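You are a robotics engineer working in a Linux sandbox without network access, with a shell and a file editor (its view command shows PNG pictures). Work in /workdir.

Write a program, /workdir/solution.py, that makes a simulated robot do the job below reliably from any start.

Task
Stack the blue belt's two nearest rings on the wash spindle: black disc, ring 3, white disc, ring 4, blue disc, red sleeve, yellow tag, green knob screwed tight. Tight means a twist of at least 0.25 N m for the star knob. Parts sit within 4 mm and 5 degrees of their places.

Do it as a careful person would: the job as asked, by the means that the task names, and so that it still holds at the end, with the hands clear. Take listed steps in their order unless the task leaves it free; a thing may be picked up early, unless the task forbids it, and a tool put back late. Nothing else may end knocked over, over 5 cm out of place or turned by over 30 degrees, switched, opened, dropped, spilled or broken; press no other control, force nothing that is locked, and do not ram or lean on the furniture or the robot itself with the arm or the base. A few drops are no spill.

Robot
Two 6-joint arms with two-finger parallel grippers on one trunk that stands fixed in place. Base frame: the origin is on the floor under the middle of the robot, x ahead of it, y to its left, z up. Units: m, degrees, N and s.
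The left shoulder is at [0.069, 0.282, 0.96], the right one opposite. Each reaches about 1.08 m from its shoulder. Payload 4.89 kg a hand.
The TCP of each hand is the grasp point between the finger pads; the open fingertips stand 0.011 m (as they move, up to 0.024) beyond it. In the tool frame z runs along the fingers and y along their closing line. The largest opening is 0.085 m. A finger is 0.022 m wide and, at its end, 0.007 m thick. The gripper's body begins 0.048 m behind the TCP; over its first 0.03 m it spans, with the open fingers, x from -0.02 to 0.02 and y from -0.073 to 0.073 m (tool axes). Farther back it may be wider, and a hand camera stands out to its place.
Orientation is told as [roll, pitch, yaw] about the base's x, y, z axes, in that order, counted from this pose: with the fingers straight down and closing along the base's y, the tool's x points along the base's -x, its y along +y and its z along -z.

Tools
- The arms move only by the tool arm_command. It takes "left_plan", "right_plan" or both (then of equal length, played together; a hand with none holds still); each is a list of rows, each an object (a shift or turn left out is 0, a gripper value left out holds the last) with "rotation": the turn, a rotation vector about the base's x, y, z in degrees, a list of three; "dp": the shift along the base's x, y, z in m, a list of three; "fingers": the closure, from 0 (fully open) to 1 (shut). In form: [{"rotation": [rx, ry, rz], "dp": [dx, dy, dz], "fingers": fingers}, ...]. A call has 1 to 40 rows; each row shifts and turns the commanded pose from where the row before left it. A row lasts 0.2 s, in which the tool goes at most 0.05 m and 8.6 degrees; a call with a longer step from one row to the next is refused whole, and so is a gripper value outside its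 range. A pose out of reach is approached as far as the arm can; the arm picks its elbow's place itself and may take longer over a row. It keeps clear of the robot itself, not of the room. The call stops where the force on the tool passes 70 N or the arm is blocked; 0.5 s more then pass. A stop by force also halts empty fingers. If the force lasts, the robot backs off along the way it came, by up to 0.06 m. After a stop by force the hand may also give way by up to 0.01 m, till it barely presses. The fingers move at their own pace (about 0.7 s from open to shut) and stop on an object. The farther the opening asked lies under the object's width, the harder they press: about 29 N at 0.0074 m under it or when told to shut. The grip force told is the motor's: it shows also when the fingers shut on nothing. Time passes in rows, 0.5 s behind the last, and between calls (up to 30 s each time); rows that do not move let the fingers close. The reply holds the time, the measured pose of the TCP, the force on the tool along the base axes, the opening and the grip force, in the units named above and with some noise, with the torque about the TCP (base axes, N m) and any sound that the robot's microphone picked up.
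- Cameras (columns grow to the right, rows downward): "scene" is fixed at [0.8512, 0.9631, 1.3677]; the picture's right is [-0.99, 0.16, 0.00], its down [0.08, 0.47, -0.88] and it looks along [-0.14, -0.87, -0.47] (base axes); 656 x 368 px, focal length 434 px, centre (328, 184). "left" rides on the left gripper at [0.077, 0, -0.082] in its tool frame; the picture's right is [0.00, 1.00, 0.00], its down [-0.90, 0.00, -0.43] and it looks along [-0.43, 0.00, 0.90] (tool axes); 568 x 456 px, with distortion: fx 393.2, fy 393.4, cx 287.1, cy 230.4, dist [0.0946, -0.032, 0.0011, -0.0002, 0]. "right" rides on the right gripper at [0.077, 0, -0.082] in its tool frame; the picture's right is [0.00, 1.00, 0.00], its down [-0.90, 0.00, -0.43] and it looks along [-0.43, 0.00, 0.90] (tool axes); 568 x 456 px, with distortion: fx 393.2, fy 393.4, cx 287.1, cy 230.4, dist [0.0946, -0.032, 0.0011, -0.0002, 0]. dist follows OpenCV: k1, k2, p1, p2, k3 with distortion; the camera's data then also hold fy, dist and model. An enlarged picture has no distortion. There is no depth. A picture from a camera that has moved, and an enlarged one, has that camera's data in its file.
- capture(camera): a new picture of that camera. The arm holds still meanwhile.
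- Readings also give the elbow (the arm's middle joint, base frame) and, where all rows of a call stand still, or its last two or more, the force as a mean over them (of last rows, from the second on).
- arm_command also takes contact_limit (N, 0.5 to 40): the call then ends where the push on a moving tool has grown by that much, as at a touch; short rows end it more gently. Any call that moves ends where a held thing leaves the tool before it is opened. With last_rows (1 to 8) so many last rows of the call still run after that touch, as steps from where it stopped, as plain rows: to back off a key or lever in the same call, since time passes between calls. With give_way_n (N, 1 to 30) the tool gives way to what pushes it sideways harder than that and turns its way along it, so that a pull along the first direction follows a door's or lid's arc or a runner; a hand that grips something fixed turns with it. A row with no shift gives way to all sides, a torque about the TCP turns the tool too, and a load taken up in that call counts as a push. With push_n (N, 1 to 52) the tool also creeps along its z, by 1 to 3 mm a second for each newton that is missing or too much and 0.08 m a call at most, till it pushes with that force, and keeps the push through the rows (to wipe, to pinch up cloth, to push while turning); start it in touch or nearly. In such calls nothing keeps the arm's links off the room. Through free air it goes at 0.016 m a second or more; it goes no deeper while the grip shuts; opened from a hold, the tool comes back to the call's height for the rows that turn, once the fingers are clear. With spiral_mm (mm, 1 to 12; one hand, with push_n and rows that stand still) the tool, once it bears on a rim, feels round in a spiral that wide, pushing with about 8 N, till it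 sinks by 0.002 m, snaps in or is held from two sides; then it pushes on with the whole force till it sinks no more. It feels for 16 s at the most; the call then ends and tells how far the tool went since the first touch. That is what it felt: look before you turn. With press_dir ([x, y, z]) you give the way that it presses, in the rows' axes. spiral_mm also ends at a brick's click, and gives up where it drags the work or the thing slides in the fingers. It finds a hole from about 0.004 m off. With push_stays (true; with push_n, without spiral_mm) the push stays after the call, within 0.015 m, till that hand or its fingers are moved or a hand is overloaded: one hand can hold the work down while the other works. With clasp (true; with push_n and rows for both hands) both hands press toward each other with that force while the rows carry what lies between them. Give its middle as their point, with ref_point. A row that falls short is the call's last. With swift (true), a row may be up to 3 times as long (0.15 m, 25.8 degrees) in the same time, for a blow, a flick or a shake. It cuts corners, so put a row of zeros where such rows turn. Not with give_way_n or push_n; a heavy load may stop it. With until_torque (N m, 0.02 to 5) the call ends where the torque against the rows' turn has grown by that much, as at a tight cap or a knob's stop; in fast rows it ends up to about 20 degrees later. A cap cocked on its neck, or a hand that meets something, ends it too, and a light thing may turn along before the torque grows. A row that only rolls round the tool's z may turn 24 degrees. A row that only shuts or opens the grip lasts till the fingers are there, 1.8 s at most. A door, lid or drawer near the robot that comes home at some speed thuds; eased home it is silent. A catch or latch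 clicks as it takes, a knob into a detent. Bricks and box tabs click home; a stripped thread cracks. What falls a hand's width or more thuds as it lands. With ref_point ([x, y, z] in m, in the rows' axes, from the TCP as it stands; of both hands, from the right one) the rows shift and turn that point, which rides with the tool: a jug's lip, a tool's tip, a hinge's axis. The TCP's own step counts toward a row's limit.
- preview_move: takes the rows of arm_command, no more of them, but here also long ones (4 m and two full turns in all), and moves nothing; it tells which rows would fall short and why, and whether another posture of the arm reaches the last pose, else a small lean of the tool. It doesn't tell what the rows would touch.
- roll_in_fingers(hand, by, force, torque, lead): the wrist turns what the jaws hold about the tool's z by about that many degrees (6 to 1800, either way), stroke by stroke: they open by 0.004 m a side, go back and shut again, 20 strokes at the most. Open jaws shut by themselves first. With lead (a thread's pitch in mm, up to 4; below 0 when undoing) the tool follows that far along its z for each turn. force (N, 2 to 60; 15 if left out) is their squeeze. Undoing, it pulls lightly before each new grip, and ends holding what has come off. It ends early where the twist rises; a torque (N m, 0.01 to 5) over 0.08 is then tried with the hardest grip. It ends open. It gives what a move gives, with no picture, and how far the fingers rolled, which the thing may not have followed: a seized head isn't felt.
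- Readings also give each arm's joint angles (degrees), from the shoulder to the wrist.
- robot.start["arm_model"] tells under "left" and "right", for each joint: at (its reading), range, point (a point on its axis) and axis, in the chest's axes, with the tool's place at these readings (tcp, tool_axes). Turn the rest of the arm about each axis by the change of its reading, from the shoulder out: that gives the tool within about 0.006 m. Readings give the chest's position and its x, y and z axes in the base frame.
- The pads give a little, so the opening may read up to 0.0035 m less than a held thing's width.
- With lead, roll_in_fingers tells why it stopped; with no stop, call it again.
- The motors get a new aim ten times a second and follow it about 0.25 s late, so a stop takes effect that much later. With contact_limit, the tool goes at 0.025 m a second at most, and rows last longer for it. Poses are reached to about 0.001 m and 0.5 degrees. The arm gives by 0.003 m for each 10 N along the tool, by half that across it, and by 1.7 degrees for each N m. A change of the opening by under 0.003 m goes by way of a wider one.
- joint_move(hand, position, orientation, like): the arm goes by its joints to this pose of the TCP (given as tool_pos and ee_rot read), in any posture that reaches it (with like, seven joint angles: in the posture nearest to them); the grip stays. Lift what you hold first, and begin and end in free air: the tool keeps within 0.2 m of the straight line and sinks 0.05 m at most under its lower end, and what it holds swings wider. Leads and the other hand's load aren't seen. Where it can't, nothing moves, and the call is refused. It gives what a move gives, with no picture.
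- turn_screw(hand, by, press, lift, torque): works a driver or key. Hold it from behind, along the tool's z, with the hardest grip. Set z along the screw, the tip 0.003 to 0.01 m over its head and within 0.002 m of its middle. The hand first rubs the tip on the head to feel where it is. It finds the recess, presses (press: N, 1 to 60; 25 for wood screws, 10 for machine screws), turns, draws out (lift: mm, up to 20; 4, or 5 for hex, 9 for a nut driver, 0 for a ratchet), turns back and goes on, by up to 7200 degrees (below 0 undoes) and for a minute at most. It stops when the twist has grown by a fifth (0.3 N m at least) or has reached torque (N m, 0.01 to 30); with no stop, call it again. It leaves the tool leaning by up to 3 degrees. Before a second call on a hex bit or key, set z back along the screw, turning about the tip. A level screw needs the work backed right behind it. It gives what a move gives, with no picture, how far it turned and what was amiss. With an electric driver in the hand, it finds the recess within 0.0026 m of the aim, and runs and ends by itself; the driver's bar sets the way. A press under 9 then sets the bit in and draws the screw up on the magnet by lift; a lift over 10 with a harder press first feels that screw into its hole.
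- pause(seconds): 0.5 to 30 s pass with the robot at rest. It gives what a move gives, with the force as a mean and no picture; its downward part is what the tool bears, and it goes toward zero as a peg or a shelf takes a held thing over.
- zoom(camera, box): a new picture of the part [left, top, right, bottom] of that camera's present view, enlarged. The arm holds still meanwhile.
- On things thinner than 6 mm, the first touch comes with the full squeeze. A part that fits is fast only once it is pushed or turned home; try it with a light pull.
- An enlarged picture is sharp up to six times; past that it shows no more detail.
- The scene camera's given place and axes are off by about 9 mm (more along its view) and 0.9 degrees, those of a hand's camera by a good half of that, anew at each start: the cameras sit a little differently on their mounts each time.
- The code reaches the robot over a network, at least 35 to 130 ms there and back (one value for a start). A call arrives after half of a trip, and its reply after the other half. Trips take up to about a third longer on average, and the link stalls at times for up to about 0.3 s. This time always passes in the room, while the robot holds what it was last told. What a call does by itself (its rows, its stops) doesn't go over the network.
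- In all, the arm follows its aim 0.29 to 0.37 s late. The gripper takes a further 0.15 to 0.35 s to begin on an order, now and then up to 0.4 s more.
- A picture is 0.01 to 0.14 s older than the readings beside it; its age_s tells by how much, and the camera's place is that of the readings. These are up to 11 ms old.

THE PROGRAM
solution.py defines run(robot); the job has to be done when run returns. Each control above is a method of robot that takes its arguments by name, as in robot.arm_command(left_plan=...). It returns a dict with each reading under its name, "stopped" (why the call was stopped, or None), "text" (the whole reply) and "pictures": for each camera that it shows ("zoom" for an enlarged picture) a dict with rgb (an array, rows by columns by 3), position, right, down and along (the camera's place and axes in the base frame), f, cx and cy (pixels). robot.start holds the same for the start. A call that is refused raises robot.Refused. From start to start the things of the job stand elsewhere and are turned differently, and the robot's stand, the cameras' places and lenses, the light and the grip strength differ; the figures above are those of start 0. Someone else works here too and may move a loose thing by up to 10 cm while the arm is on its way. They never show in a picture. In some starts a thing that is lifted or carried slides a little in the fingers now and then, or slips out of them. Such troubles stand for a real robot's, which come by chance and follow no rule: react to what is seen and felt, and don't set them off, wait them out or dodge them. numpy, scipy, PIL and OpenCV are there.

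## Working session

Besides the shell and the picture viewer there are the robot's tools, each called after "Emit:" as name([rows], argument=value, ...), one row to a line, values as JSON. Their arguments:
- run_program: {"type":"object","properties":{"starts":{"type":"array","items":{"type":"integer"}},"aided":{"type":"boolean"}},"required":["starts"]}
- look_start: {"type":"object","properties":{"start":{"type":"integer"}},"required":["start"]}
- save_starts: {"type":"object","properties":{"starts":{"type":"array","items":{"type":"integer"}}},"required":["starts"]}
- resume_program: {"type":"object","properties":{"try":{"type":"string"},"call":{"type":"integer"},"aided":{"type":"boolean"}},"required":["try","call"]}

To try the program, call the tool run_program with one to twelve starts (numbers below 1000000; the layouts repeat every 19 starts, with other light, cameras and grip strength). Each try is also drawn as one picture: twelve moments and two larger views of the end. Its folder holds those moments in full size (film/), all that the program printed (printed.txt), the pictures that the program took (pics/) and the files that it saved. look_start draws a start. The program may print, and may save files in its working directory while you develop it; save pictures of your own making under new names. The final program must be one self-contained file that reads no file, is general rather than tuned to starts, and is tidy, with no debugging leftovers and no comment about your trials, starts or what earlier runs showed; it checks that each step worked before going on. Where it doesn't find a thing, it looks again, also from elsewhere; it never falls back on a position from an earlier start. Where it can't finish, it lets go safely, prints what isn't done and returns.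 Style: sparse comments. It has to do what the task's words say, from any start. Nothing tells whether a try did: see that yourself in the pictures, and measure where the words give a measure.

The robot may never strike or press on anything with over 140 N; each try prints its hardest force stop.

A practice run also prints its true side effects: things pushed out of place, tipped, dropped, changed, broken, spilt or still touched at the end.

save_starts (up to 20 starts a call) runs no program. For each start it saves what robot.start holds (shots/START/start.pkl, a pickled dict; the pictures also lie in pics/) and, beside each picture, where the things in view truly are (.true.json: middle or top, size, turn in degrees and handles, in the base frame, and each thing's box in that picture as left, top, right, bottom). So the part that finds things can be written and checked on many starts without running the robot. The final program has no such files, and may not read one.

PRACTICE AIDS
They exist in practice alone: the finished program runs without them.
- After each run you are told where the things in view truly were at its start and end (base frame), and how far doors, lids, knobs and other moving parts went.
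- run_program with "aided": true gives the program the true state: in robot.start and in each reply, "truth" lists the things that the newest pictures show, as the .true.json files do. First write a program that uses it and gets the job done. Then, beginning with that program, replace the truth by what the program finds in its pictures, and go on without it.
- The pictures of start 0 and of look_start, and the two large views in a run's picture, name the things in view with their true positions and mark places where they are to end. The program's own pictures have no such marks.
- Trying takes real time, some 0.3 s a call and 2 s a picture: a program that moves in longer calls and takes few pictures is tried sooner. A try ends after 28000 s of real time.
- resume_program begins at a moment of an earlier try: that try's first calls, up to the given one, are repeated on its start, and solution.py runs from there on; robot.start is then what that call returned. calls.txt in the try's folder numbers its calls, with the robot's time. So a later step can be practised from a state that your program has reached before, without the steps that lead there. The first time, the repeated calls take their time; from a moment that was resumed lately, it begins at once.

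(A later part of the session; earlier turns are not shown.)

View /tmp/sc0.png

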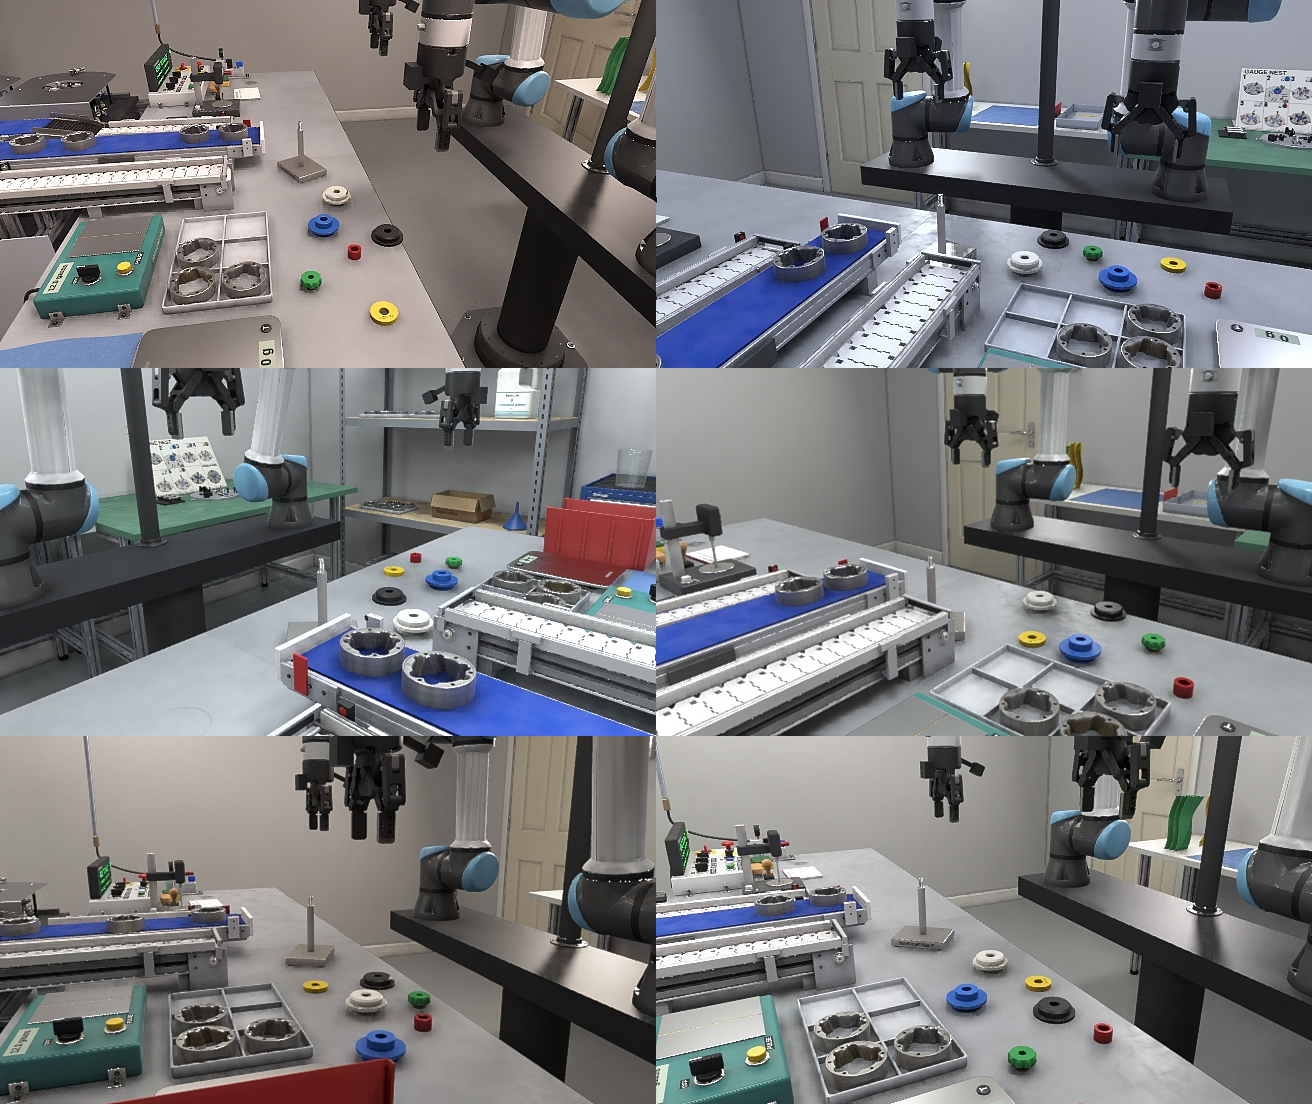

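View /tmp/sc6.png

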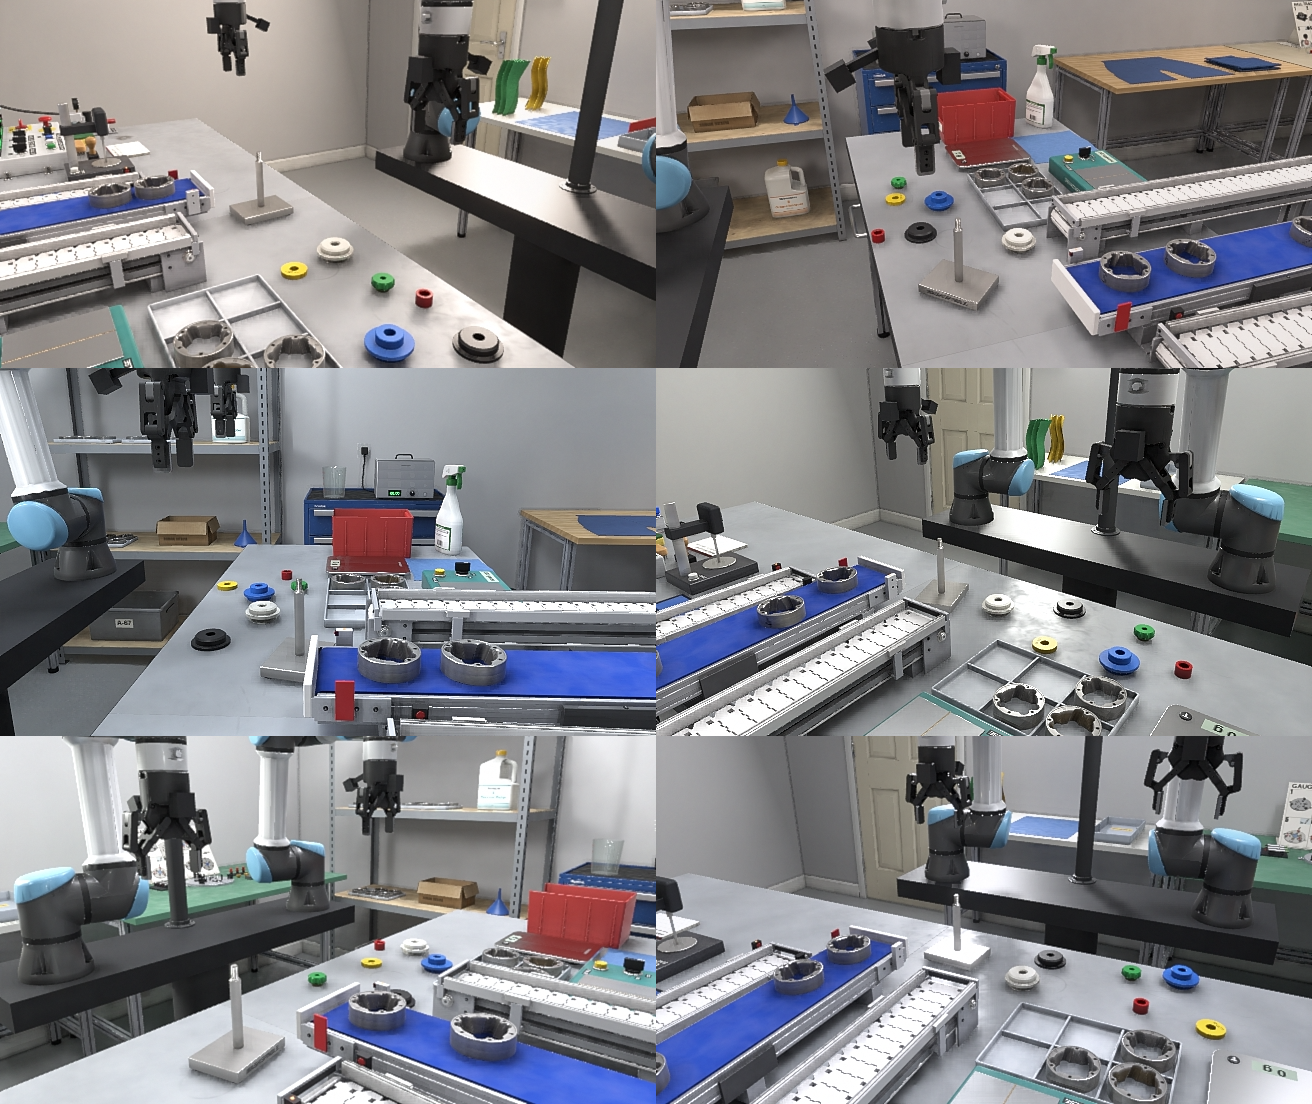

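View /tmp/sc12.png

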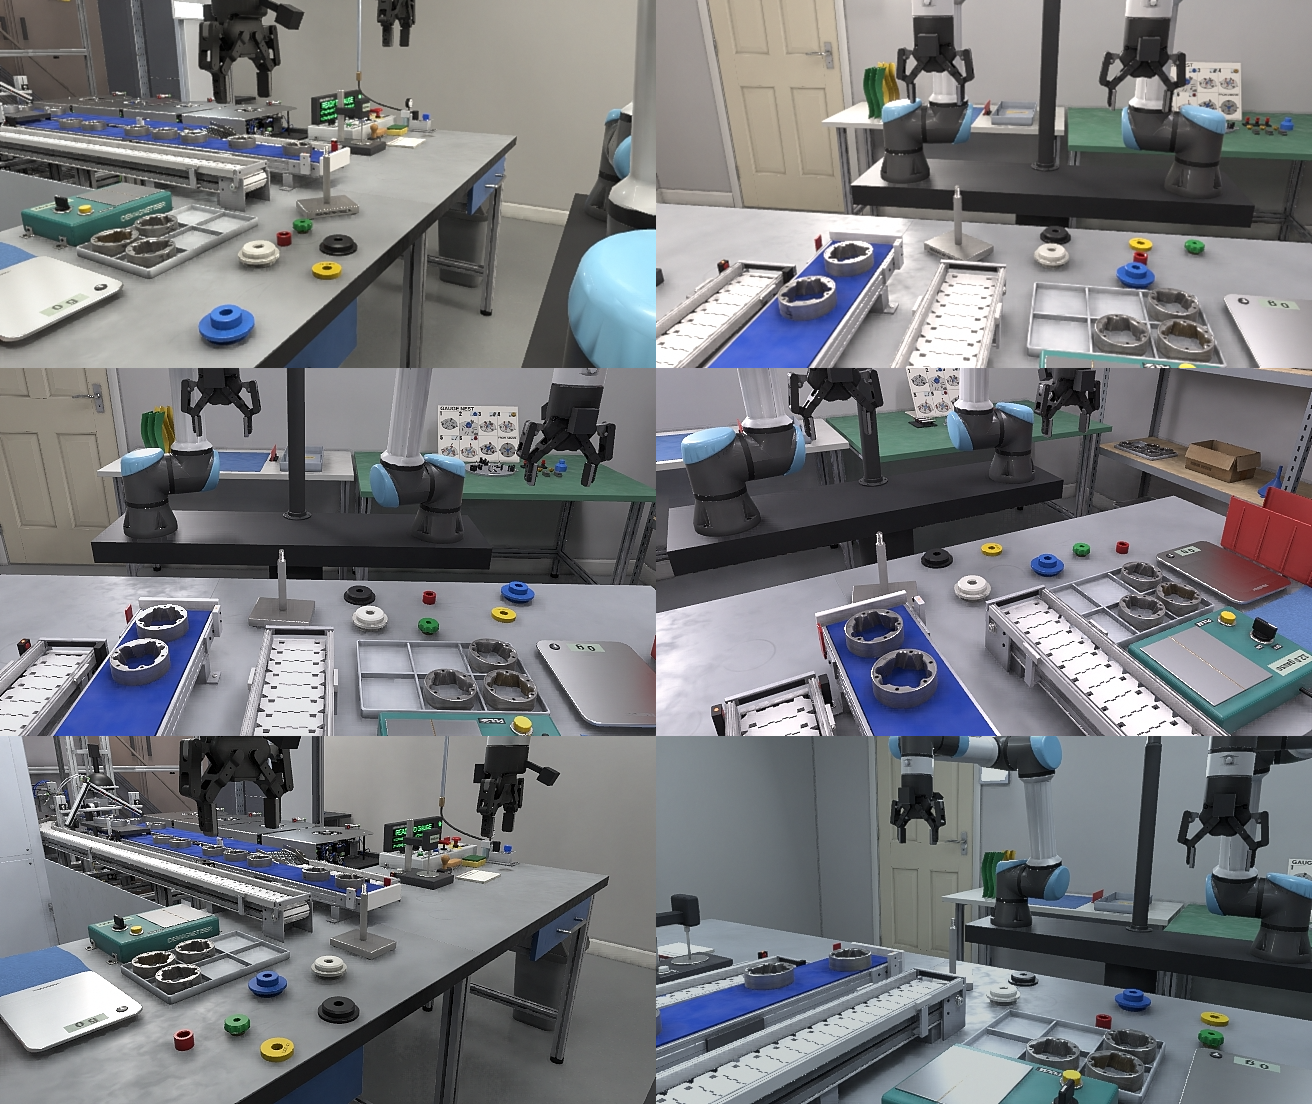

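```bash
mkdir -p /workdir/dev; cd /workdir; cat > dev/base.py <<'EOF'
import numpy as np, cv2, pickle, time
from scipy.spatial.transform import Rotation as Rot
R0=np.diag([-1.,1,-1])
def rmat(rpy): return Rot.from_euler('xyz',rpy,degrees=True).as_matrix()@R0
class Bot:
    def __init__(s,robot):
        s.r=robot; s.last=robot.start; s.n=0
        s.cmd={h:(np.array(s.last[h+'_tool_pos']),rmat(s.last[h+'_ee_rot'])) for h in('left','right')}
    def pose(s,h): return np.array(s.last[h+'_tool_pos']),rmat(s.last[h+'_ee_rot'])
    def rows(s,h,p,rpy,step=.04,fingers=None):
        p0,Ra=s.pose(h); Rb=rmat(rpy)
        rv=Rot.from_matrix(Rb@Ra.T).as_rotvec(degrees=True); d=np.array(p)-p0
        n=int(max(1,np.ceil(np.linalg.norm(d)/step),np.ceil(np.linalg.norm(rv)/8)))
        rows=[{'dp':(d/n).tolist(),'rotation':(rv/n).tolist()} for _ in range(n)]
        if fingers is not None: rows[0]['fingers']=fingers
        return rows
    def go(s,h,p,rpy=(0,0,0),step=.04,fingers=None,**k):
        s.last=s.r.arm_command(**{h+'_plan':s.rows(h,p,rpy,step,fingers)},**k)
        s.show(h,'go %s'%np.round(p,4))
        return s.last
    def show(s,h,t=''):
        l=s.last
        print(t,'t',l['time'],l[h+'_tool_pos'],l[h+'_ee_rot'],'F',l[h+'_force'],'T',l[h+'_wrist_torque'],'op',l[h+'_opening'],l[h+'_finger_force'],l['stopped'],list(l.get('pictures',{})))
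    def fing(s,h,f,n=1):
        s.last=s.r.arm_command(**{h+'_plan':[{'fingers':f}]*n}); s.show(h,'fing %s'%f)
def project(pic,P):
    d=np.array(P)-pic['position']; x=d@pic['right']/(d@pic['along']); y=d@pic['down']/(d@pic['along'])
    if 'dist' in pic:
        k1,k2,p1,p2,k3=pic['dist']; r2=x*x+y*y; k=1+k1*r2+k2*r2*r2
        x,y=x*k+2*p1*x*y+p2*(r2+2*x*x),y*k+p1*(r2+2*y*y)+2*p2*x*y
    return np.array([pic['cx']+pic['f']*x,pic['cy']+pic.get('fy',pic['f'])*y])
EOF
cat dev/base.py > solution.py; cat >> solution.py <<'EOF'
def run(robot):
    b=Bot(robot)
    T=robot.start['truth']
    print(T)
    def look(h,P,rpy,dist,half=70):
        R=rmat(rpy); along=R@np.array([-.43,0,.903]); cam=np.array(P)-along*dist
        b.go(h,cam-R@np.array([.077,0,-.082]),rpy)
        t=time.time(); r=robot.capture(camera=h); print(r['text']); pic=r['pictures'][h]
        u,v=project(pic,P)
        r=robot.zoom(camera=h,box=[int(u-half),int(v-half),int(u+half),int(v+half)]); print(r['text'], {k:(v if k!='rgb' else v.shape) for k,v in r['pictures']['zoom'].items()})
    th=T['things'] if isinstance(T,dict) else T
    g=lambda n:[x['centre'] for x in th if x['name']==n]
    rings=sorted([c for c in g('steel ring') if c[2]>.85])
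    for c in rings:
        look('right',c,(0,0,0),.25,85)
    look('right',rings[0],(0,25,0),.25,85)
    look('right',g('wash spindle')[0],(0,-20,0),.3,120)
    b.go('right',[.5,-.3,1.15])
    for n in('black disc','white disc','blue disc','red sleeve','yellow lot tag','star knob'):
        look('left',g(n)[0],(0,-25,0),.25,70)
EOF
```

```text
(no output)
```

Emit:
run_program(starts=[0], aided=true)

```text
start 0: the program ran to its end; ended at 22 s after 31 calls; force stops 0; side effects: none; picture: runs/002_start0/film.png
truly, at the start (base frame, m): wash spindle middle [0.756, -0.109, 0.874], turned 116.0 degrees; black disc middle [0.605, 0.231, 0.809], turned -125.0 degrees; white disc middle [0.688, 0.065, 0.815], turned -25.0 degrees; blue disc middle [0.738, 0.184, 0.816], turned 145.0 degrees; red sleeve middle [0.689, 0.284, 0.81], turned 128.0 degrees; yellow lot tag middle [0.673, 0.451, 0.805], turned -177.0 degrees; steel ring middle [0.938, -0.208, 0.893], turned -17.0 degrees; steel ring middle [1.045, -0.21, 0.893], turned -65.0 degrees; star knob middle [0.788, 0.357, 0.811], turned 154.0 degrees; bench scale tare button middle [0.874, 0.465, 0.819], slid to -0.0 (shut 0.0, open 0.002); steel ring middle [0.909, 0.343, 0.818], turned -90.0 degrees; gauge block drawer middle [0.753, 0.43, 0.687], slid to 0.0 (shut 0.0, open 0.36)
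truly, at the end (base frame, m): wash spindle middle [0.756, -0.109, 0.874], turned 116.0 degrees; black disc middle [0.605, 0.231, 0.809], turned -125.0 degrees; white disc middle [0.688, 0.065, 0.815], turned -25.0 degrees; blue disc middle [0.738, 0.184, 0.816], turned 145.0 degrees; red sleeve middle [0.689, 0.284, 0.81], turned 128.0 degrees; yellow lot tag middle [0.673, 0.451, 0.805], turned -177.0 degrees; steel ring middle [0.938, -0.208, 0.893], turned -17.0 degrees; steel ring middle [1.045, -0.21, 0.893], turned -65.0 degrees; star knob middle [0.788, 0.357, 0.811], turned 154.0 degrees; bench scale tare button middle [0.874, 0.465, 0.819], slid to -0.0 (shut 0.0, open 0.002); steel ring middle [0.909, 0.343, 0.818], turned -90.0 degrees; parts tray middle [0.955, 0.25, 0.809], turned -90.0 degrees; steel ring middle [1.002, 0.343, 0.818], turned -39.0 degrees; bench scale middle [0.96, 0.52, 0.809], turned -90.0 degrees; steel ring middle [1.002, 0.25, 0.818], turned -22.0 degrees; demagnetiser pulse button middle [1.118, 0.318, 0.856], slid to -0.0 (shut 0.0, open 0.004)
truly, parts that move: bench scale tare button slides from 0 (shut) to 2 (open) mm: -0 at the start, -0 to -0 on the way, -0 at the end; gauge block drawer slides from 0 (shut) to 360 (open) mm: 0 at the start, 0 to 0 on the way, 0 at the end; demagnetiser pulse button slides from 0 (shut) to 4 (open) mm: -0 at the start, -0 to -0 on the way, -0 at the end
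'position': array([0.4113, 0.2315, 0.9702]), 'right': array([-2.7e-03,  1.0e+00, -7.0e-04]), 'down': array([0.6365, 0.0022, 0.7713]), 'along': array([ 0.7713,  0.0017, -0.6365]), 'f': 1277.0, 'cx': 290.7, 'cy': 234.4, 'age_s': 0.036, 'rgb': (453, 568, 3)}
go [0.5996 0.065  0.9324] t 14.6 [0.5985, 0.0637, 0.9299] [-0.2, -25.0, -0.1] F [0.0, -1.3, 0.1] T [0.02, 0.01, -0.02] op 0.0851 0.1 None []
taken
3.25 times; it has an f, cx and cy of its own {'position': array([0.4942, 0.0646, 0.9709]), 'right': array([ 0.0034,  1.    , -0.0046]), 'down': array([0.6352, 0.0014, 0.7723]), 'along': array([ 0.7723, -0.0055, -0.6351]), 'f': 1277.8, 'cx': 277.8, 'cy': 215.1, 'age_s': 0.047, 'rgb': (453, 568, 3)}
go [0.6496 0.184  0.9334] t 16.4 [0.6505, 0.1847, 0.9322] [0.0, -25.1, -0.3] F [0.9, 0.9, 0.0] T [0.02, -0.01, 0.02] op 0.0851 0.0 None []
taken
3.25 times; it has an f, cx and cy of its own {'position': array([0.5462, 0.1857, 0.9736]), 'right': array([5.3e-03, 1.0e+00, 4.0e-04]), 'down': array([ 0.6341, -0.0037,  0.7732]), 'along': array([ 0.7732, -0.0038, -0.6342]), 'f': 1277.8, 'cx': 287.3, 'cy': 227.9, 'age_s': 0.037, 'rgb': (453, 568, 3)}
go [0.6006 0.284  0.9274] t 18.0 [0.6012, 0.284, 0.9279] [0.0, -25.2, 0.2] F [-0.2, -0.8, -0.9] T [0.0, -0.01, -0.01] op 0.0851 0.1 None []
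taken
3.25 times; it has an f, cx and cy of its own {'position': array([0.4971, 0.2841, 0.9694]), 'right': array([-3.3e-03,  1.0e+00,  4.0e-04]), 'down': array([0.6338, 0.0017, 0.7735]), 'along': array([ 0.7735,  0.0028, -0.6339]), 'f': 1277.0, 'cx': 290.7, 'cy': 237.5, 'age_s': 0.052, 'rgb': (453, 568, 3)}
go [0.5846 0.451  0.9224] t 20.1 [0.5833, 0.4506, 0.9207] [0.1, -24.7, 0.1] F [-0.2, -0.1, 0.7] T [-0.06, 0.01, 0.01] op 0.0851 0.0 None []
taken
3.25 times; it has an f, cx and cy of its own {'position': array([0.4794, 0.4507, 0.963 ]), 'right': array([-0.0028,  1.    ,  0.0022]), 'down': array([6.402e-01, 1.000e-04, 7.681e-01]), 'along': array([ 0.7681,  0.0037, -0.6402]), 'f': 1277.8, 'cx': 287.3, 'cy': 215.1, 'age_s': 0.042, 'rgb': (453, 568, 3)}
go [0.6996 0.357  0.9284] t 21.9 [0.7003, 0.3585, 0.9316] [0.2, -24.9, -0.3] F [0.5, -0.2, -0.1] T [0.0, 0.06, 0.01] op 0.0851 0.0 None []
taken
3.25 times; it has an f, cx and cy of its own {'position': array([0.5963, 0.3591, 0.9732]), 'right': array([0.005 , 1.    , 0.0016]), 'down': array([ 0.6362, -0.0044,  0.7715]), 'along': array([ 0.7715, -0.0028, -0.6362]), 'f': 1277.0, 'cx': 293.8, 'cy': 243.9, 'age_s': 0.043, 'rgb': (453, 568, 3)}
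```

```bash
cd /workdir; ls runs/002_start0 runs/002_start0/pics; cut -c1-260 runs/002_start0/printed.txt | head -16; head -8 runs/002_start0/calls.txt | cut -c1-200
cat > dev/mont.py <<'EOF'
import sys,numpy as np
from PIL import Image
out,cols,w=sys.argv[1],int(sys.argv[2]),int(sys.argv[3]); fs=sys.argv[4:]
ims=[Image.open(f).convert('RGB') for f in fs]
ims=[i.resize((w,int(i.height*w/i.width)),Image.LANCZOS) for i in ims]
h=max(i.height for i in ims); rows=(len(ims)+cols-1)//cols
M=Image.new('RGB',(cols*w,rows*h))
for k,i in enumerate(ims): M.paste(i,((k%cols)*w,(k//cols)*h))
M.save(out)
EOF
python3 dev/mont.py /tmp/a.png 3 520 $(ls runs/002_start0/pics/*zoom*.png | head -10)
```

```text
runs/002_start0:
calls.txt
film
film.png
pics
printed.txt
solution.py

runs/002_start0/pics:
000_left.json
000_left.png
000_right.json
000_right.png
000_scene.json
000_scene.png
002_right.json
002_right.png
003_zoom.json
003_zoom.png
005_right.json
005_right.png
006_zoom.json
006_zoom.png
009_right.json
009_right.png
010_zoom.json
010_zoom.png
012_right.json
012_right.png
013_zoom.json
013_zoom.png
017_left.json
017_left.png
018_zoom.json
018_zoom.png
020_left.json
020_left.png
021_zoom.json
021_zoom.png
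024_left.json
024_left.png
025_zoom.json
025_zoom.png
027_left.json
027_left.png
028_zoom.json
028_zoom.png
030_left.json
030_left.png
031_zoom.json
031_zoom.png
034_left.json
034_left.png
035_zoom.json
035_zoom.png
[{'name': 'wash spindle', 'centre': [0.756, -0.109, 0.874], 'size': [0.12, 0.09, 0.149], 'yaw': 116.0, 'tilt': 0, 'foot_top_z': [0.8, 0.949]}, {'name': 'black disc', 'centre': [0.605, 0.231, 0.809], 'size': [0.07, 0.07, 0.018], 'yaw': -125.0, 'tilt': 0, 'foot_
go [ 0.9075 -0.208   1.0367] t 3.0 [0.8974, -0.2068, 1.0358] [0.0, -0.2, 0.0] F [-0.8, -0.2, -0.3] T [-0.01, -0.04, 0.05] op 0.0853 0.1 None []
taken
2.68 times; it has an f, cx and cy of its own {'position': array([ 0.8203, -0.2065,  1.1164]), 'right': array([ 7.e-04,  1.e+00, -0.e+00]), 'down': array([ 9.010e-01, -5.000e-04,  4.339e-01]), 'along': array([ 4.339e-01, -4.000e-04, -9.010e-01]), 'f': 1053.7, 
go [ 1.0145 -0.21    1.0367] t 4.3 [0.898, -0.2068, 1.0359] [0.1, -0.3, 0.0] F [0.0, 0.7, 0.8] T [-0.03, 0.01, -0.03] op 0.0853 0.0 None []
taken
2.76 times; it has an f, cx and cy of its own {'position': array([ 0.821 , -0.2067,  1.1162]), 'right': array([6.e-04, 1.e+00, 3.e-04]), 'down': array([ 9.000e-01, -8.000e-04,  4.358e-01]), 'along': array([ 0.4358, -0.    , -0.9   ]), 'f': 1084.5, 'cx': 297.8,
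go [ 0.9711 -0.208   1.0362] t 5.5 [0.898, -0.2068, 1.0358] [0.0, -0.3, 0.0] F [0.0, -0.8, 0.5] T [-0.02, 0.01, 0.02] op 0.0853 0.1 None []
taken
2.68 times; it has an f, cx and cy of its own {'position': array([ 0.821 , -0.2067,  1.1163]), 'right': array([6.e-04, 1.e+00, 3.e-04]), 'down': array([ 9.000e-01, -8.000e-04,  4.359e-01]), 'along': array([ 0.4359, -0.    , -0.9   ]), 'f': 1053.7, 'cx': 289.4,
go [ 0.6425 -0.109   1.0337] t 8.2 [0.6443, -0.1091, 1.0321] [-0.1, -20.1, 0.0] F [-0.1, -0.7, -0.3] T [-0.02, 0.0, -0.01] op 0.0853 0.1 None []
taken
1.91 times; it has an f, cx and cy of its own {'position': array([ 0.5444, -0.1086,  1.0819]), 'right': array([ 0.0014,  1.    , -0.0025]), 'down': array([0.7013, 0.0008, 0.7128]), 'along': array([ 0.7128, -0.0028, -0.7013]), 'f': 749.2, 'cx': 284.1, 'cy': 227
go [ 0.5  -0.3   1.15] t 10.7 [0.5002, -0.2992, 1.1531] [0.4, -0.4, 0.0] F [-0.3, -0.1, 0.7] T [0.03, -0.04, -0.02] op 0.0853 0.1 None []
go [0.5166 0.231  0.9264] t 12.5 [0.5159, 0.2317, 0.9287] [0.1, -25.0, 0.2] F [0.2, 0.5, 0.6] T [-0.01, 0.0, 0.02] op 0.0851 0.0 None []
taken
1 3.0 s arm_command
2 3.1 s capture
3 3.2 s zoom
4 4.3 s arm_command
5 4.4 s capture
6 4.5 s zoom
7 5.5 s arm_command
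8 5.6 s capture
```

View /tmp/a.png

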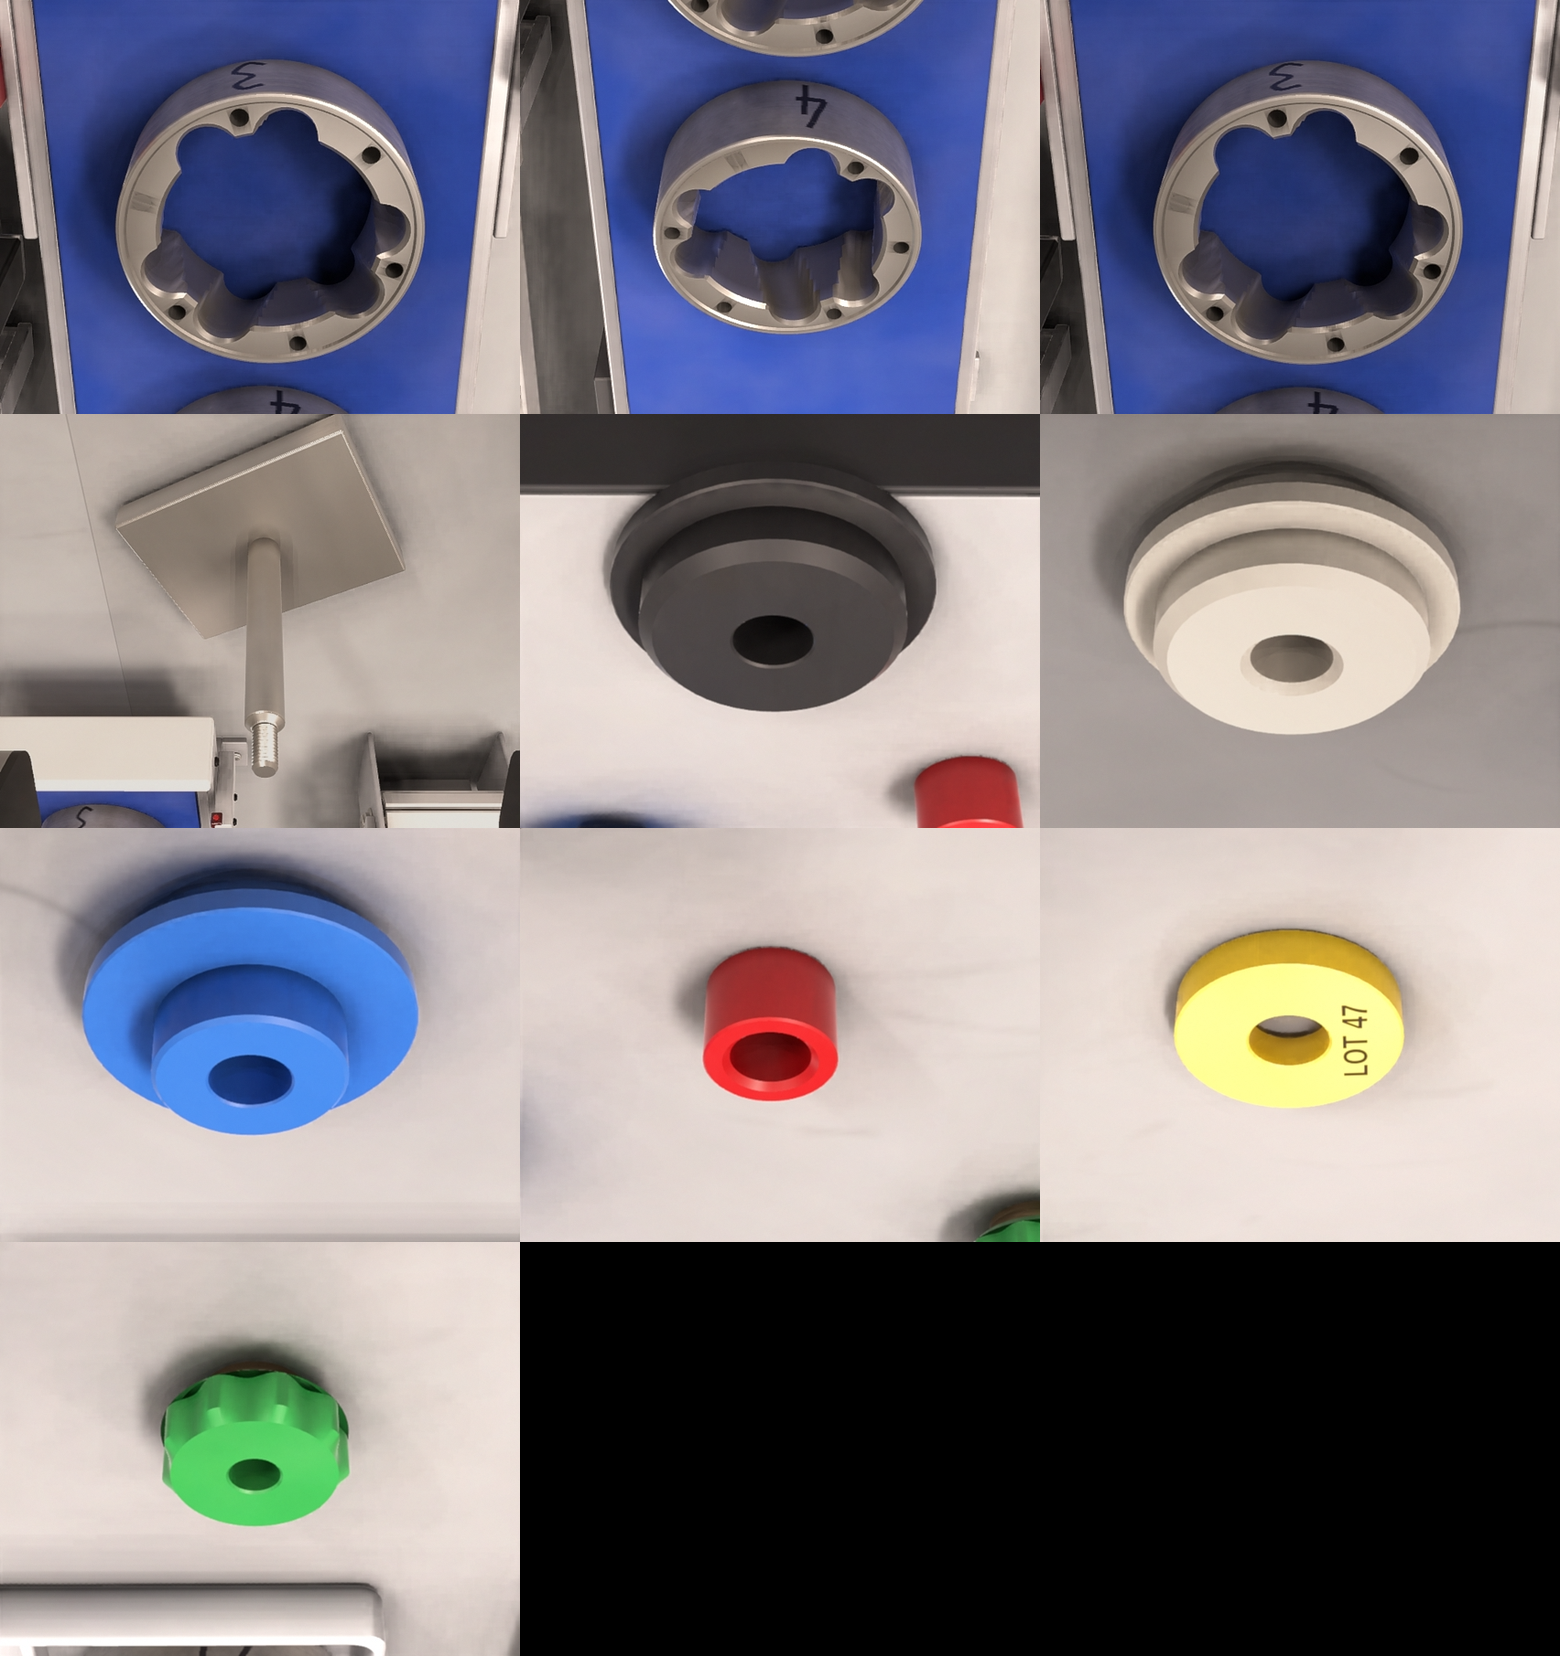

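```bash
cd /workdir; cat dev/base.py > solution.py; cat >> solution.py <<'EOF'
def rpy(R): return Rot.from_matrix(R@R0.T).as_euler('xyz',degrees=True)
def run(robot):
    b=Bot(robot); out=[]
    sc=robot.start['pictures']['scene']
    b.go('left',[.4,.55,1.15])
    P=np.array([.68,-.25,1.03])
    d=P+[0,0,.06]-sc['position']; d/=np.linalg.norm(d)
    z=np.array([0,0,-1.]); z-=d*(z@d); z/=np.linalg.norm(z)
    Rs=np.column_stack([np.cross(d,z),d,z])
    def shot(tag,C,w,h):
        u,v=project(sc,C)
        r=robot.zoom(camera='scene',box=[int(u-w),int(max(v-h,0)),int(u+w),int(v+h)])
        out.append((tag,r['pictures']['zoom'],{k:v for k,v in r.items() if k!='pictures'}))
    b.go('right',P,rpy(Rs)); b.go('right',P,rpy(Rs))
    shot('side',P-z*.07,130,75)
    shot('sidecam',P-z*.09+Rs[:,0]*.05,60,34)
    shot('sidebox',P-z*.1-Rs[:,0]*.03,60,34)
    Rf=Rs@Rot.from_euler('z',90,degrees=True).as_matrix()
    b.go('right',P,rpy(Rf)); b.go('right',P,rpy(Rf))
    shot('front',P-z*.07,130,75)
    for f in (0,.2,.4,.6,.8,1):
        b.fing('right',f); shot('f%.1f'%f,P-z*.02,60,34)
        r=robot.capture(camera='right'); out.append(('hand%.1f'%f,r['pictures']['right'],{k:v for k,v in r.items() if k!='pictures'}))
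    b.fing('right',0)
    Rf=Rs@Rot.from_euler('z',-90,degrees=True).as_matrix()
    b.go('right',P,rpy(Rs)); b.go('right',P,rpy(Rf)); b.go('right',P,rpy(Rf))
    shot('back',P-z*.07,130,75)
    pickle.dump(out,open('grip.pkl','wb'))
    print(robot.preview_move(right_plan=[{'dp':[.5,0,0]}]))
    print(robot.preview_move(right_plan=[{'dp':[.05,0,0]}]))
EOF
```

```text
(no output)
```

Emit:
run_program(starts=[8])

```text
start 8: the program ran to its end; ended at 29 s after 34 calls; force stops 0; side effects: none; picture: runs/003_start8/film.png
truly, at the start (base frame, m): wash spindle middle [0.678, -0.097, 0.874], turned 76.0 degrees; black disc middle [0.51, -0.017, 0.809], turned -85.0 degrees; white disc middle [0.585, 0.103, 0.815], turned -80.0 degrees; blue disc middle [0.557, 0.225, 0.816], turned -74.0 degrees; red sleeve middle [0.602, 0.381, 0.81], turned 13.0 degrees; yellow lot tag middle [0.467, 0.301, 0.805], turned -177.0 degrees; steel ring middle [0.807, -0.26, 0.893], turned -20.0 degrees; steel ring middle [0.913, -0.262, 0.893], turned -65.0 degrees; star knob middle [0.643, 0.279, 0.811], turned 116.0 degrees; bench scale tare button middle [0.724, 0.415, 0.819], slid to -0.0 (shut 0.0, open 0.002); steel ring middle [0.759, 0.293, 0.818], turned -90.0 degrees
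truly, at the end (base frame, m): wash spindle middle [0.678, -0.097, 0.874], turned 76.0 degrees; black disc middle [0.51, -0.017, 0.809], turned -85.0 degrees; white disc middle [0.585, 0.103, 0.815], turned -80.0 degrees; blue disc middle [0.557, 0.225, 0.816], turned -74.0 degrees; red sleeve middle [0.602, 0.381, 0.81], turned 13.0 degrees; yellow lot tag middle [0.467, 0.301, 0.805], turned -177.0 degrees; steel ring middle [0.807, -0.26, 0.893], turned -20.0 degrees; steel ring middle [0.913, -0.262, 0.893], turned -65.0 degrees; star knob middle [0.643, 0.279, 0.811], turned 116.0 degrees
truly, parts that move: bench scale tare button slides from 0 (shut) to 2 (open) mm: -0 at the start, -0 to -0 on the way, -0 at the end
go [0.4  0.55 1.15] t 2.4 [0.3997, 0.5497, 1.1484] [-0.2, -0.1, 0.0] F [0.9, -0.3, 0.2] T [0.01, -0.01, 0.03] op 0.0852 0.0 None []
go [ 0.68 -0.25  1.03] t 4.2 [0.6802, -0.2497, 1.0277] [-8.9, 0.1, 6.0] F [0.4, 0.9, 0.2] T [-0.02, 0.03, -0.01] op 0.0851 0.0 None []
go [ 0.68 -0.25  1.03] t 5.1 [0.6797, -0.2499, 1.0311] [-8.9, -0.1, 6.0] F [-1.9, 1.1, 0.4] T [-0.02, 0.01, 0.0] op 0.0851 0.0 None []
go [ 0.68 -0.25  1.03] t 8.8 [0.68, -0.2499, 1.0306] [-0.4, -9.3, -83.6] F [0.1, 0.0, 0.0] T [0.01, 0.01, -0.04] op 0.0851 0.0 None []
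go [ 0.68 -0.25  1.03] t 9.8 [0.6802, -0.2501, 1.0304] [0.1, -8.8, -83.7] F [-0.4, -0.3, 0.0] T [-0.01, 0.01, 0.01] op 0.0851 0.1 None []
fing 0 t 10.9 [0.6802, -0.2501, 1.0304] [0.1, -8.8, -83.7] F [-1.0, 0.3, 0.6] T [0.01, -0.01, 0.03] op 0.0851 0.0 None []
fing 0.2 t 12.6 [0.6802, -0.2501, 1.0304] [0.1, -8.8, -83.7] F [-0.6, -0.1, 0.2] T [-0.02, 0.01, 0.02] op 0.0683 0.1 None []
fing 0.4 t 14.2 [0.6802, -0.2501, 1.0304] [0.1, -8.8, -83.7] F [-0.2, -0.2, 0.8] T [0.0, -0.04, -0.01] op 0.0511 0.0 None []
fing 0.6 t 15.9 [0.6802, -0.2501, 1.0304] [0.1, -8.8, -83.7] F [-1.1, -0.7, 0.2] T [0.0, 0.0, 0.03] op 0.0343 0.1 None []
fing 0.8 t 17.6 [0.6802, -0.2501, 1.0304] [0.1, -8.8, -83.7] F [0.2, 0.1, -0.4] T [0.0, 0.04, -0.01] op 0.0172 0.1 None []
fing 1 t 19.2 [0.6802, -0.2501, 1.0304] [0.1, -8.8, -83.7] F [0.3, 0.0, 0.2] T [0.01, 0.0, -0.01] op 0.0 23.4 None []
fing 0 t 21.3 [0.6802, -0.25, 1.0304] [0.1, -8.8, -83.7] F [-0.7, 0.6, 0.5] T [-0.03, 0.01, -0.01] op 0.0849 0.1 None []
go [ 0.68 -0.25  1.03] t 24.5 [0.6807, -0.2505, 1.0304] [-9.0, 0.0, 5.9] F [0.0, 0.2, -0.2] T [0.04, 0.01, -0.01] op 0.0849 0.0 None []
go [ 0.68 -0.25  1.03] t 27.7 [0.679, -0.2505, 1.0301] [0.1, 8.9, 96.4] F [-0.2, 0.3, 0.0] T [-0.04, -0.02, -0.02] op 0.0849 0.0 None []
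go [ 0.68 -0.25  1.03] t 28.7 [0.6802, -0.2499, 1.0301] [0.1, 8.9, 96.3] F [-0.2, -0.3, -0.3] T [-0.02, 0.02, -0.01] op 0.0849 0.1 None []
{'stopped': None, 'text': 'right hand would fall short: row 1 (row 1: joint 3 at its end (1 is at the shoulder); short by 0.272 m and 0.0 degrees; no clear posture reaches the last pose from here)', 'right hand would fall short': 'row 1 (row 1: joint 3 at its end (1 is at the shoulder); short by 0.272 m and 0.0 degrees; no clear posture reaches the last pose from here)', 'pictures': {}}
{'stopped': None, 'text': 'every row is in reach', 'every row is in reach': '', 'pictures': {}}
```

```bash
cd /workdir; ls runs/003_start8; cat > dev/gripview.py <<'EOF'
import sys; sys.path.insert(0,'dev')
from base import *
out=pickle.load(open('runs/003_start8/grip.pkl','rb'))
def ortho(pic,r,ax,off=0,sc=3500,rng=(-.13,.13),zr=(-.22,.04)):
    p=np.array(r['right_tool_pos']); R=rmat(r['right_ee_rot'])
    a=np.arange(rng[0],rng[1],1/sc); z=np.arange(zr[0],zr[1],1/sc)
    A,Z=np.meshgrid(a,z)
    P=p+A[...,None]*R[:,ax]+Z[...,None]*R[:,2]+off*R[:,1-ax]
    d=P-pic['position']; w=d@pic['along']
    u=pic['cx']+pic['f']*(d@pic['right'])/w; v=pic['cy']+pic['f']*(d@pic['down'])/w
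    im=cv2.remap(pic['rgb'],u.astype('f4'),v.astype('f4'),cv2.INTER_CUBIC)
    im=(255*(im/255.)**.55).astype('u1')
    o=im.copy()
    for x in np.arange(np.ceil(rng[0]*100),rng[1]*100):
        c=int((x/100-rng[0])*sc); cv2.line(o,(c,0),(c,len(z)),(255,0,0) if x==0 else (0,255,0),1); cv2.putText(im,'%d'%x,(c,12),0,.4,(255,255,0));cv2.putText(o,'%d'%x,(c,12),0,.4,(255,255,0))
    for x in np.arange(np.ceil(zr[0]*100),zr[1]*100):
        c=int((x/100-zr[0])*sc); cv2.line(o,(0,c),(len(a),c),(255,0,0) if x==0 else (0,255,0),1); cv2.putText(im,'%d'%x,(0,c),0,.4,(255,255,0));cv2.putText(o,'%d'%x,(0,c),0,.4,(255,255,0))
    return cv2.addWeighted(im,.7,o,.3,0)
D={t:(p,r) for t,p,r in out}
if __name__=='__main__':
    im=np.hstack([ortho(*D['side'],0,sc=3000,zr=(-.17,.04)),ortho(*D['front'],1,sc=3000,rng=(-.09,.09),zr=(-.17,.04)),ortho(*D['back'],1,sc=3000,rng=(-.09,.09),zr=(-.17,.04))])
    cv2.imwrite('/tmp/a.png',im[...,::-1])
EOF
python3 dev/gripview.py
```

```text
calls.txt
film
film.png
grip.pkl
pics
printed.txt
solution.pyTraceback (most recent call last):
  File "/workdir/dev/gripview.py", line 21, in <module>
    im=np.hstack([ortho(*D['side'],0,sc=3000,zr=(-.17,.04)),ortho(*D['front'],1,sc=3000,rng=(-.09,.09),zr=(-.17,.04)),ortho(*D['back'],1,sc=3000,rng=(-.09,.09),zr=(-.17,.04))])
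                  ~~~~~^^^^^^^^^^^^^^^^^^^^^^^^^^^^^^^^^^^^
  File "/workdir/dev/gripview.py", line 5, in ortho
    p=np.array(r['right_tool_pos']); R=rmat(r['right_ee_rot'])
               ~^^^^^^^^^^^^^^^^^^
KeyError: 'right_tool_pos'
```

View /tmp/a.png

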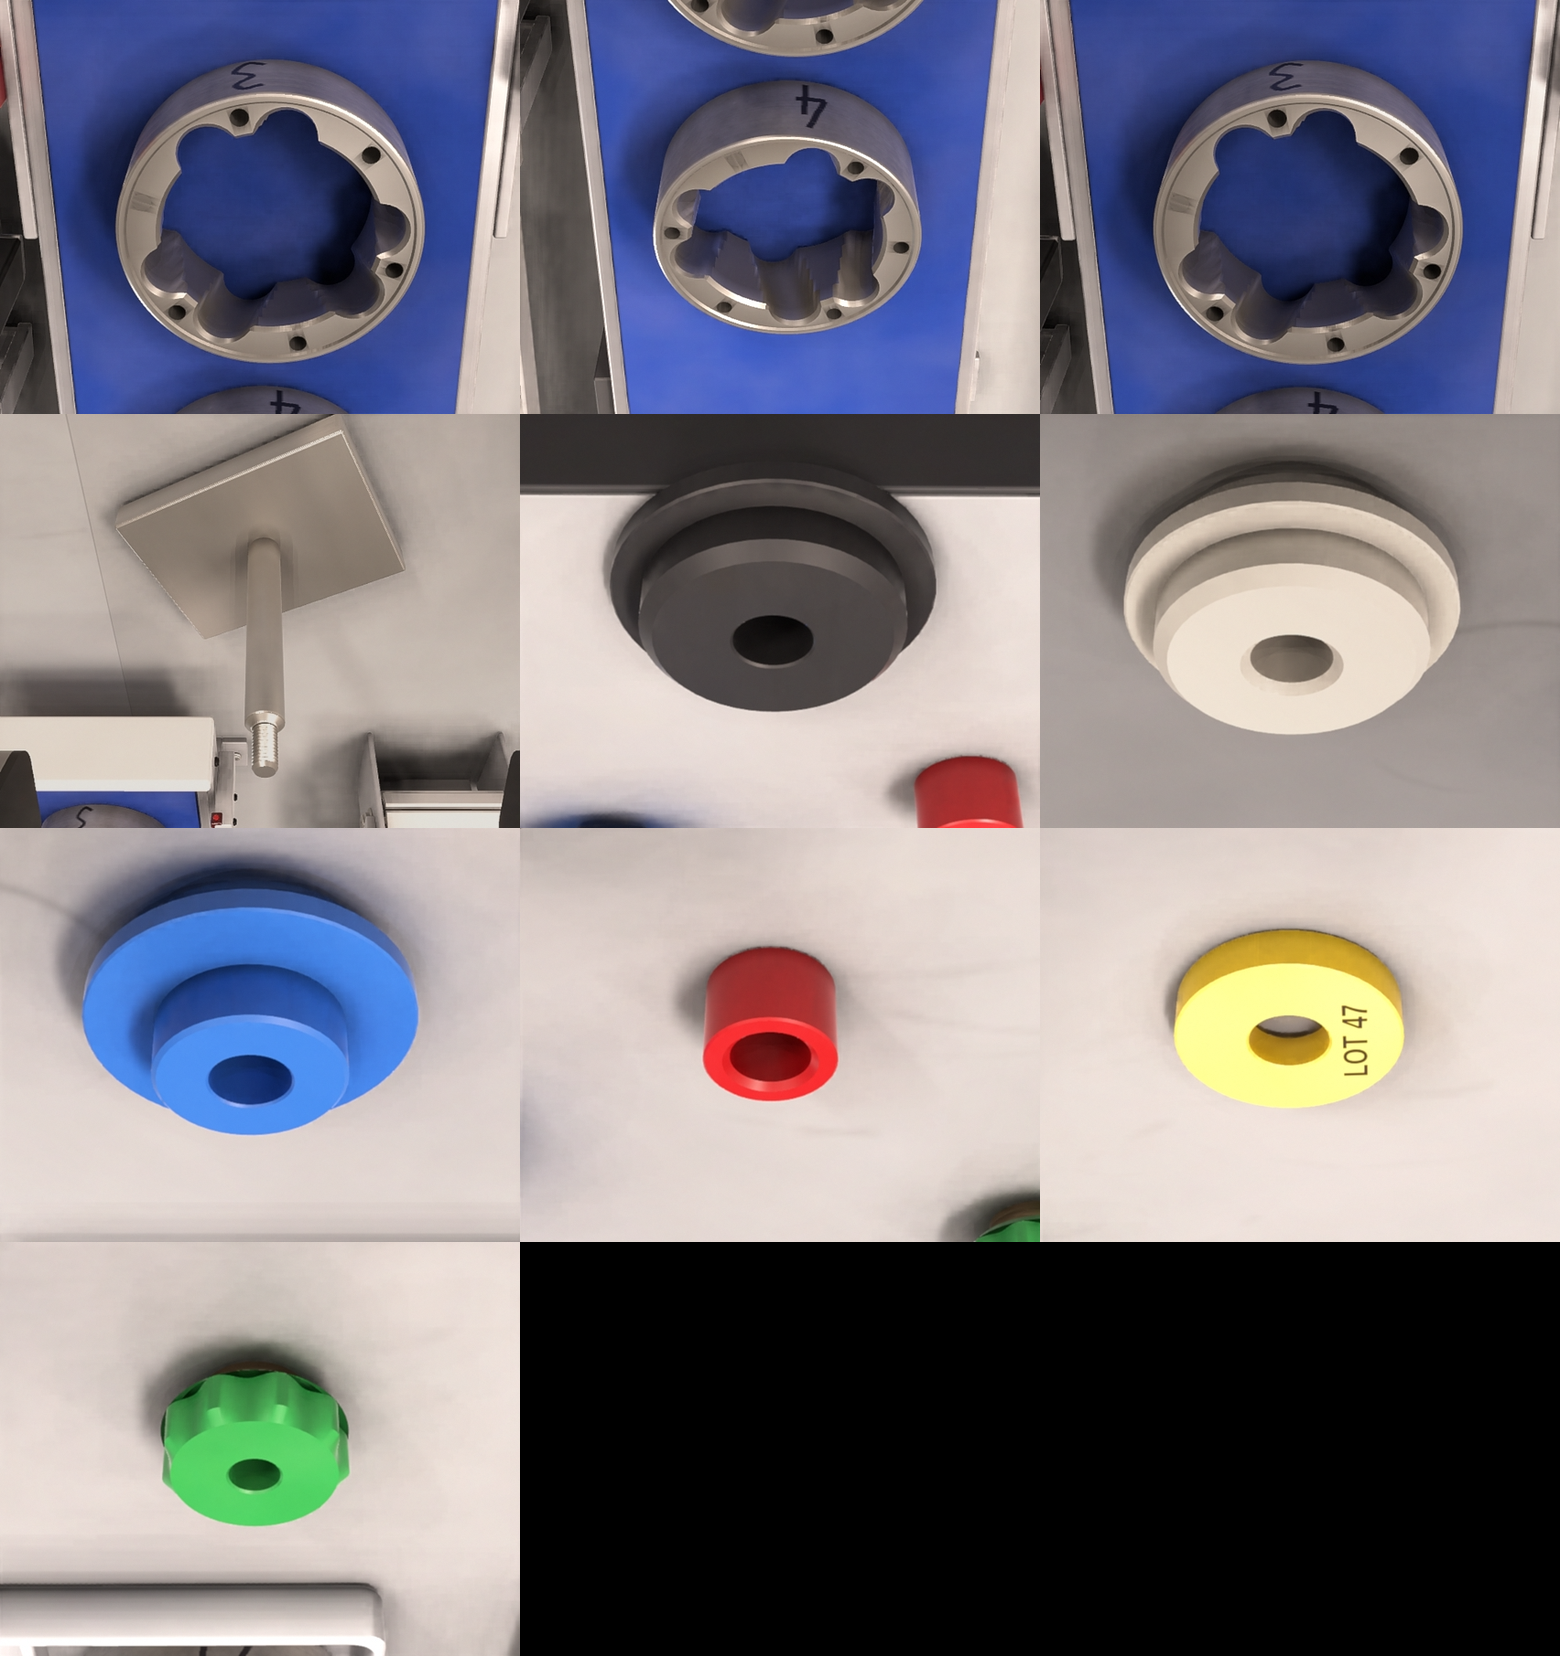

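```bash
cd /workdir; python3 - <<'EOF'
import re
s=open('dev/gripview.py').read()
s=s.replace("D={t:(p,r) for t,p,r in out}","""def pr(t):
    if t.startswith('side'): return dict(right_tool_pos=[0.6797, -0.2499, 1.0311],right_ee_rot=[-8.9, -0.1, 6.0])
    if t=='back': return dict(right_tool_pos=[0.6802, -0.2499, 1.0301],right_ee_rot=[0.1, 8.9, 96.3])
    return dict(right_tool_pos=[0.6802, -0.2501, 1.0304],right_ee_rot=[0.1, -8.8, -83.7])
D={t:(p,pr(t)) for t,p,r in out}""").replace('/tmp/a.png','/tmp/g.png')
open('dev/gripview.py','w').write(s)
EOF
python3 dev/gripview.py
```

```text
(no output)
```

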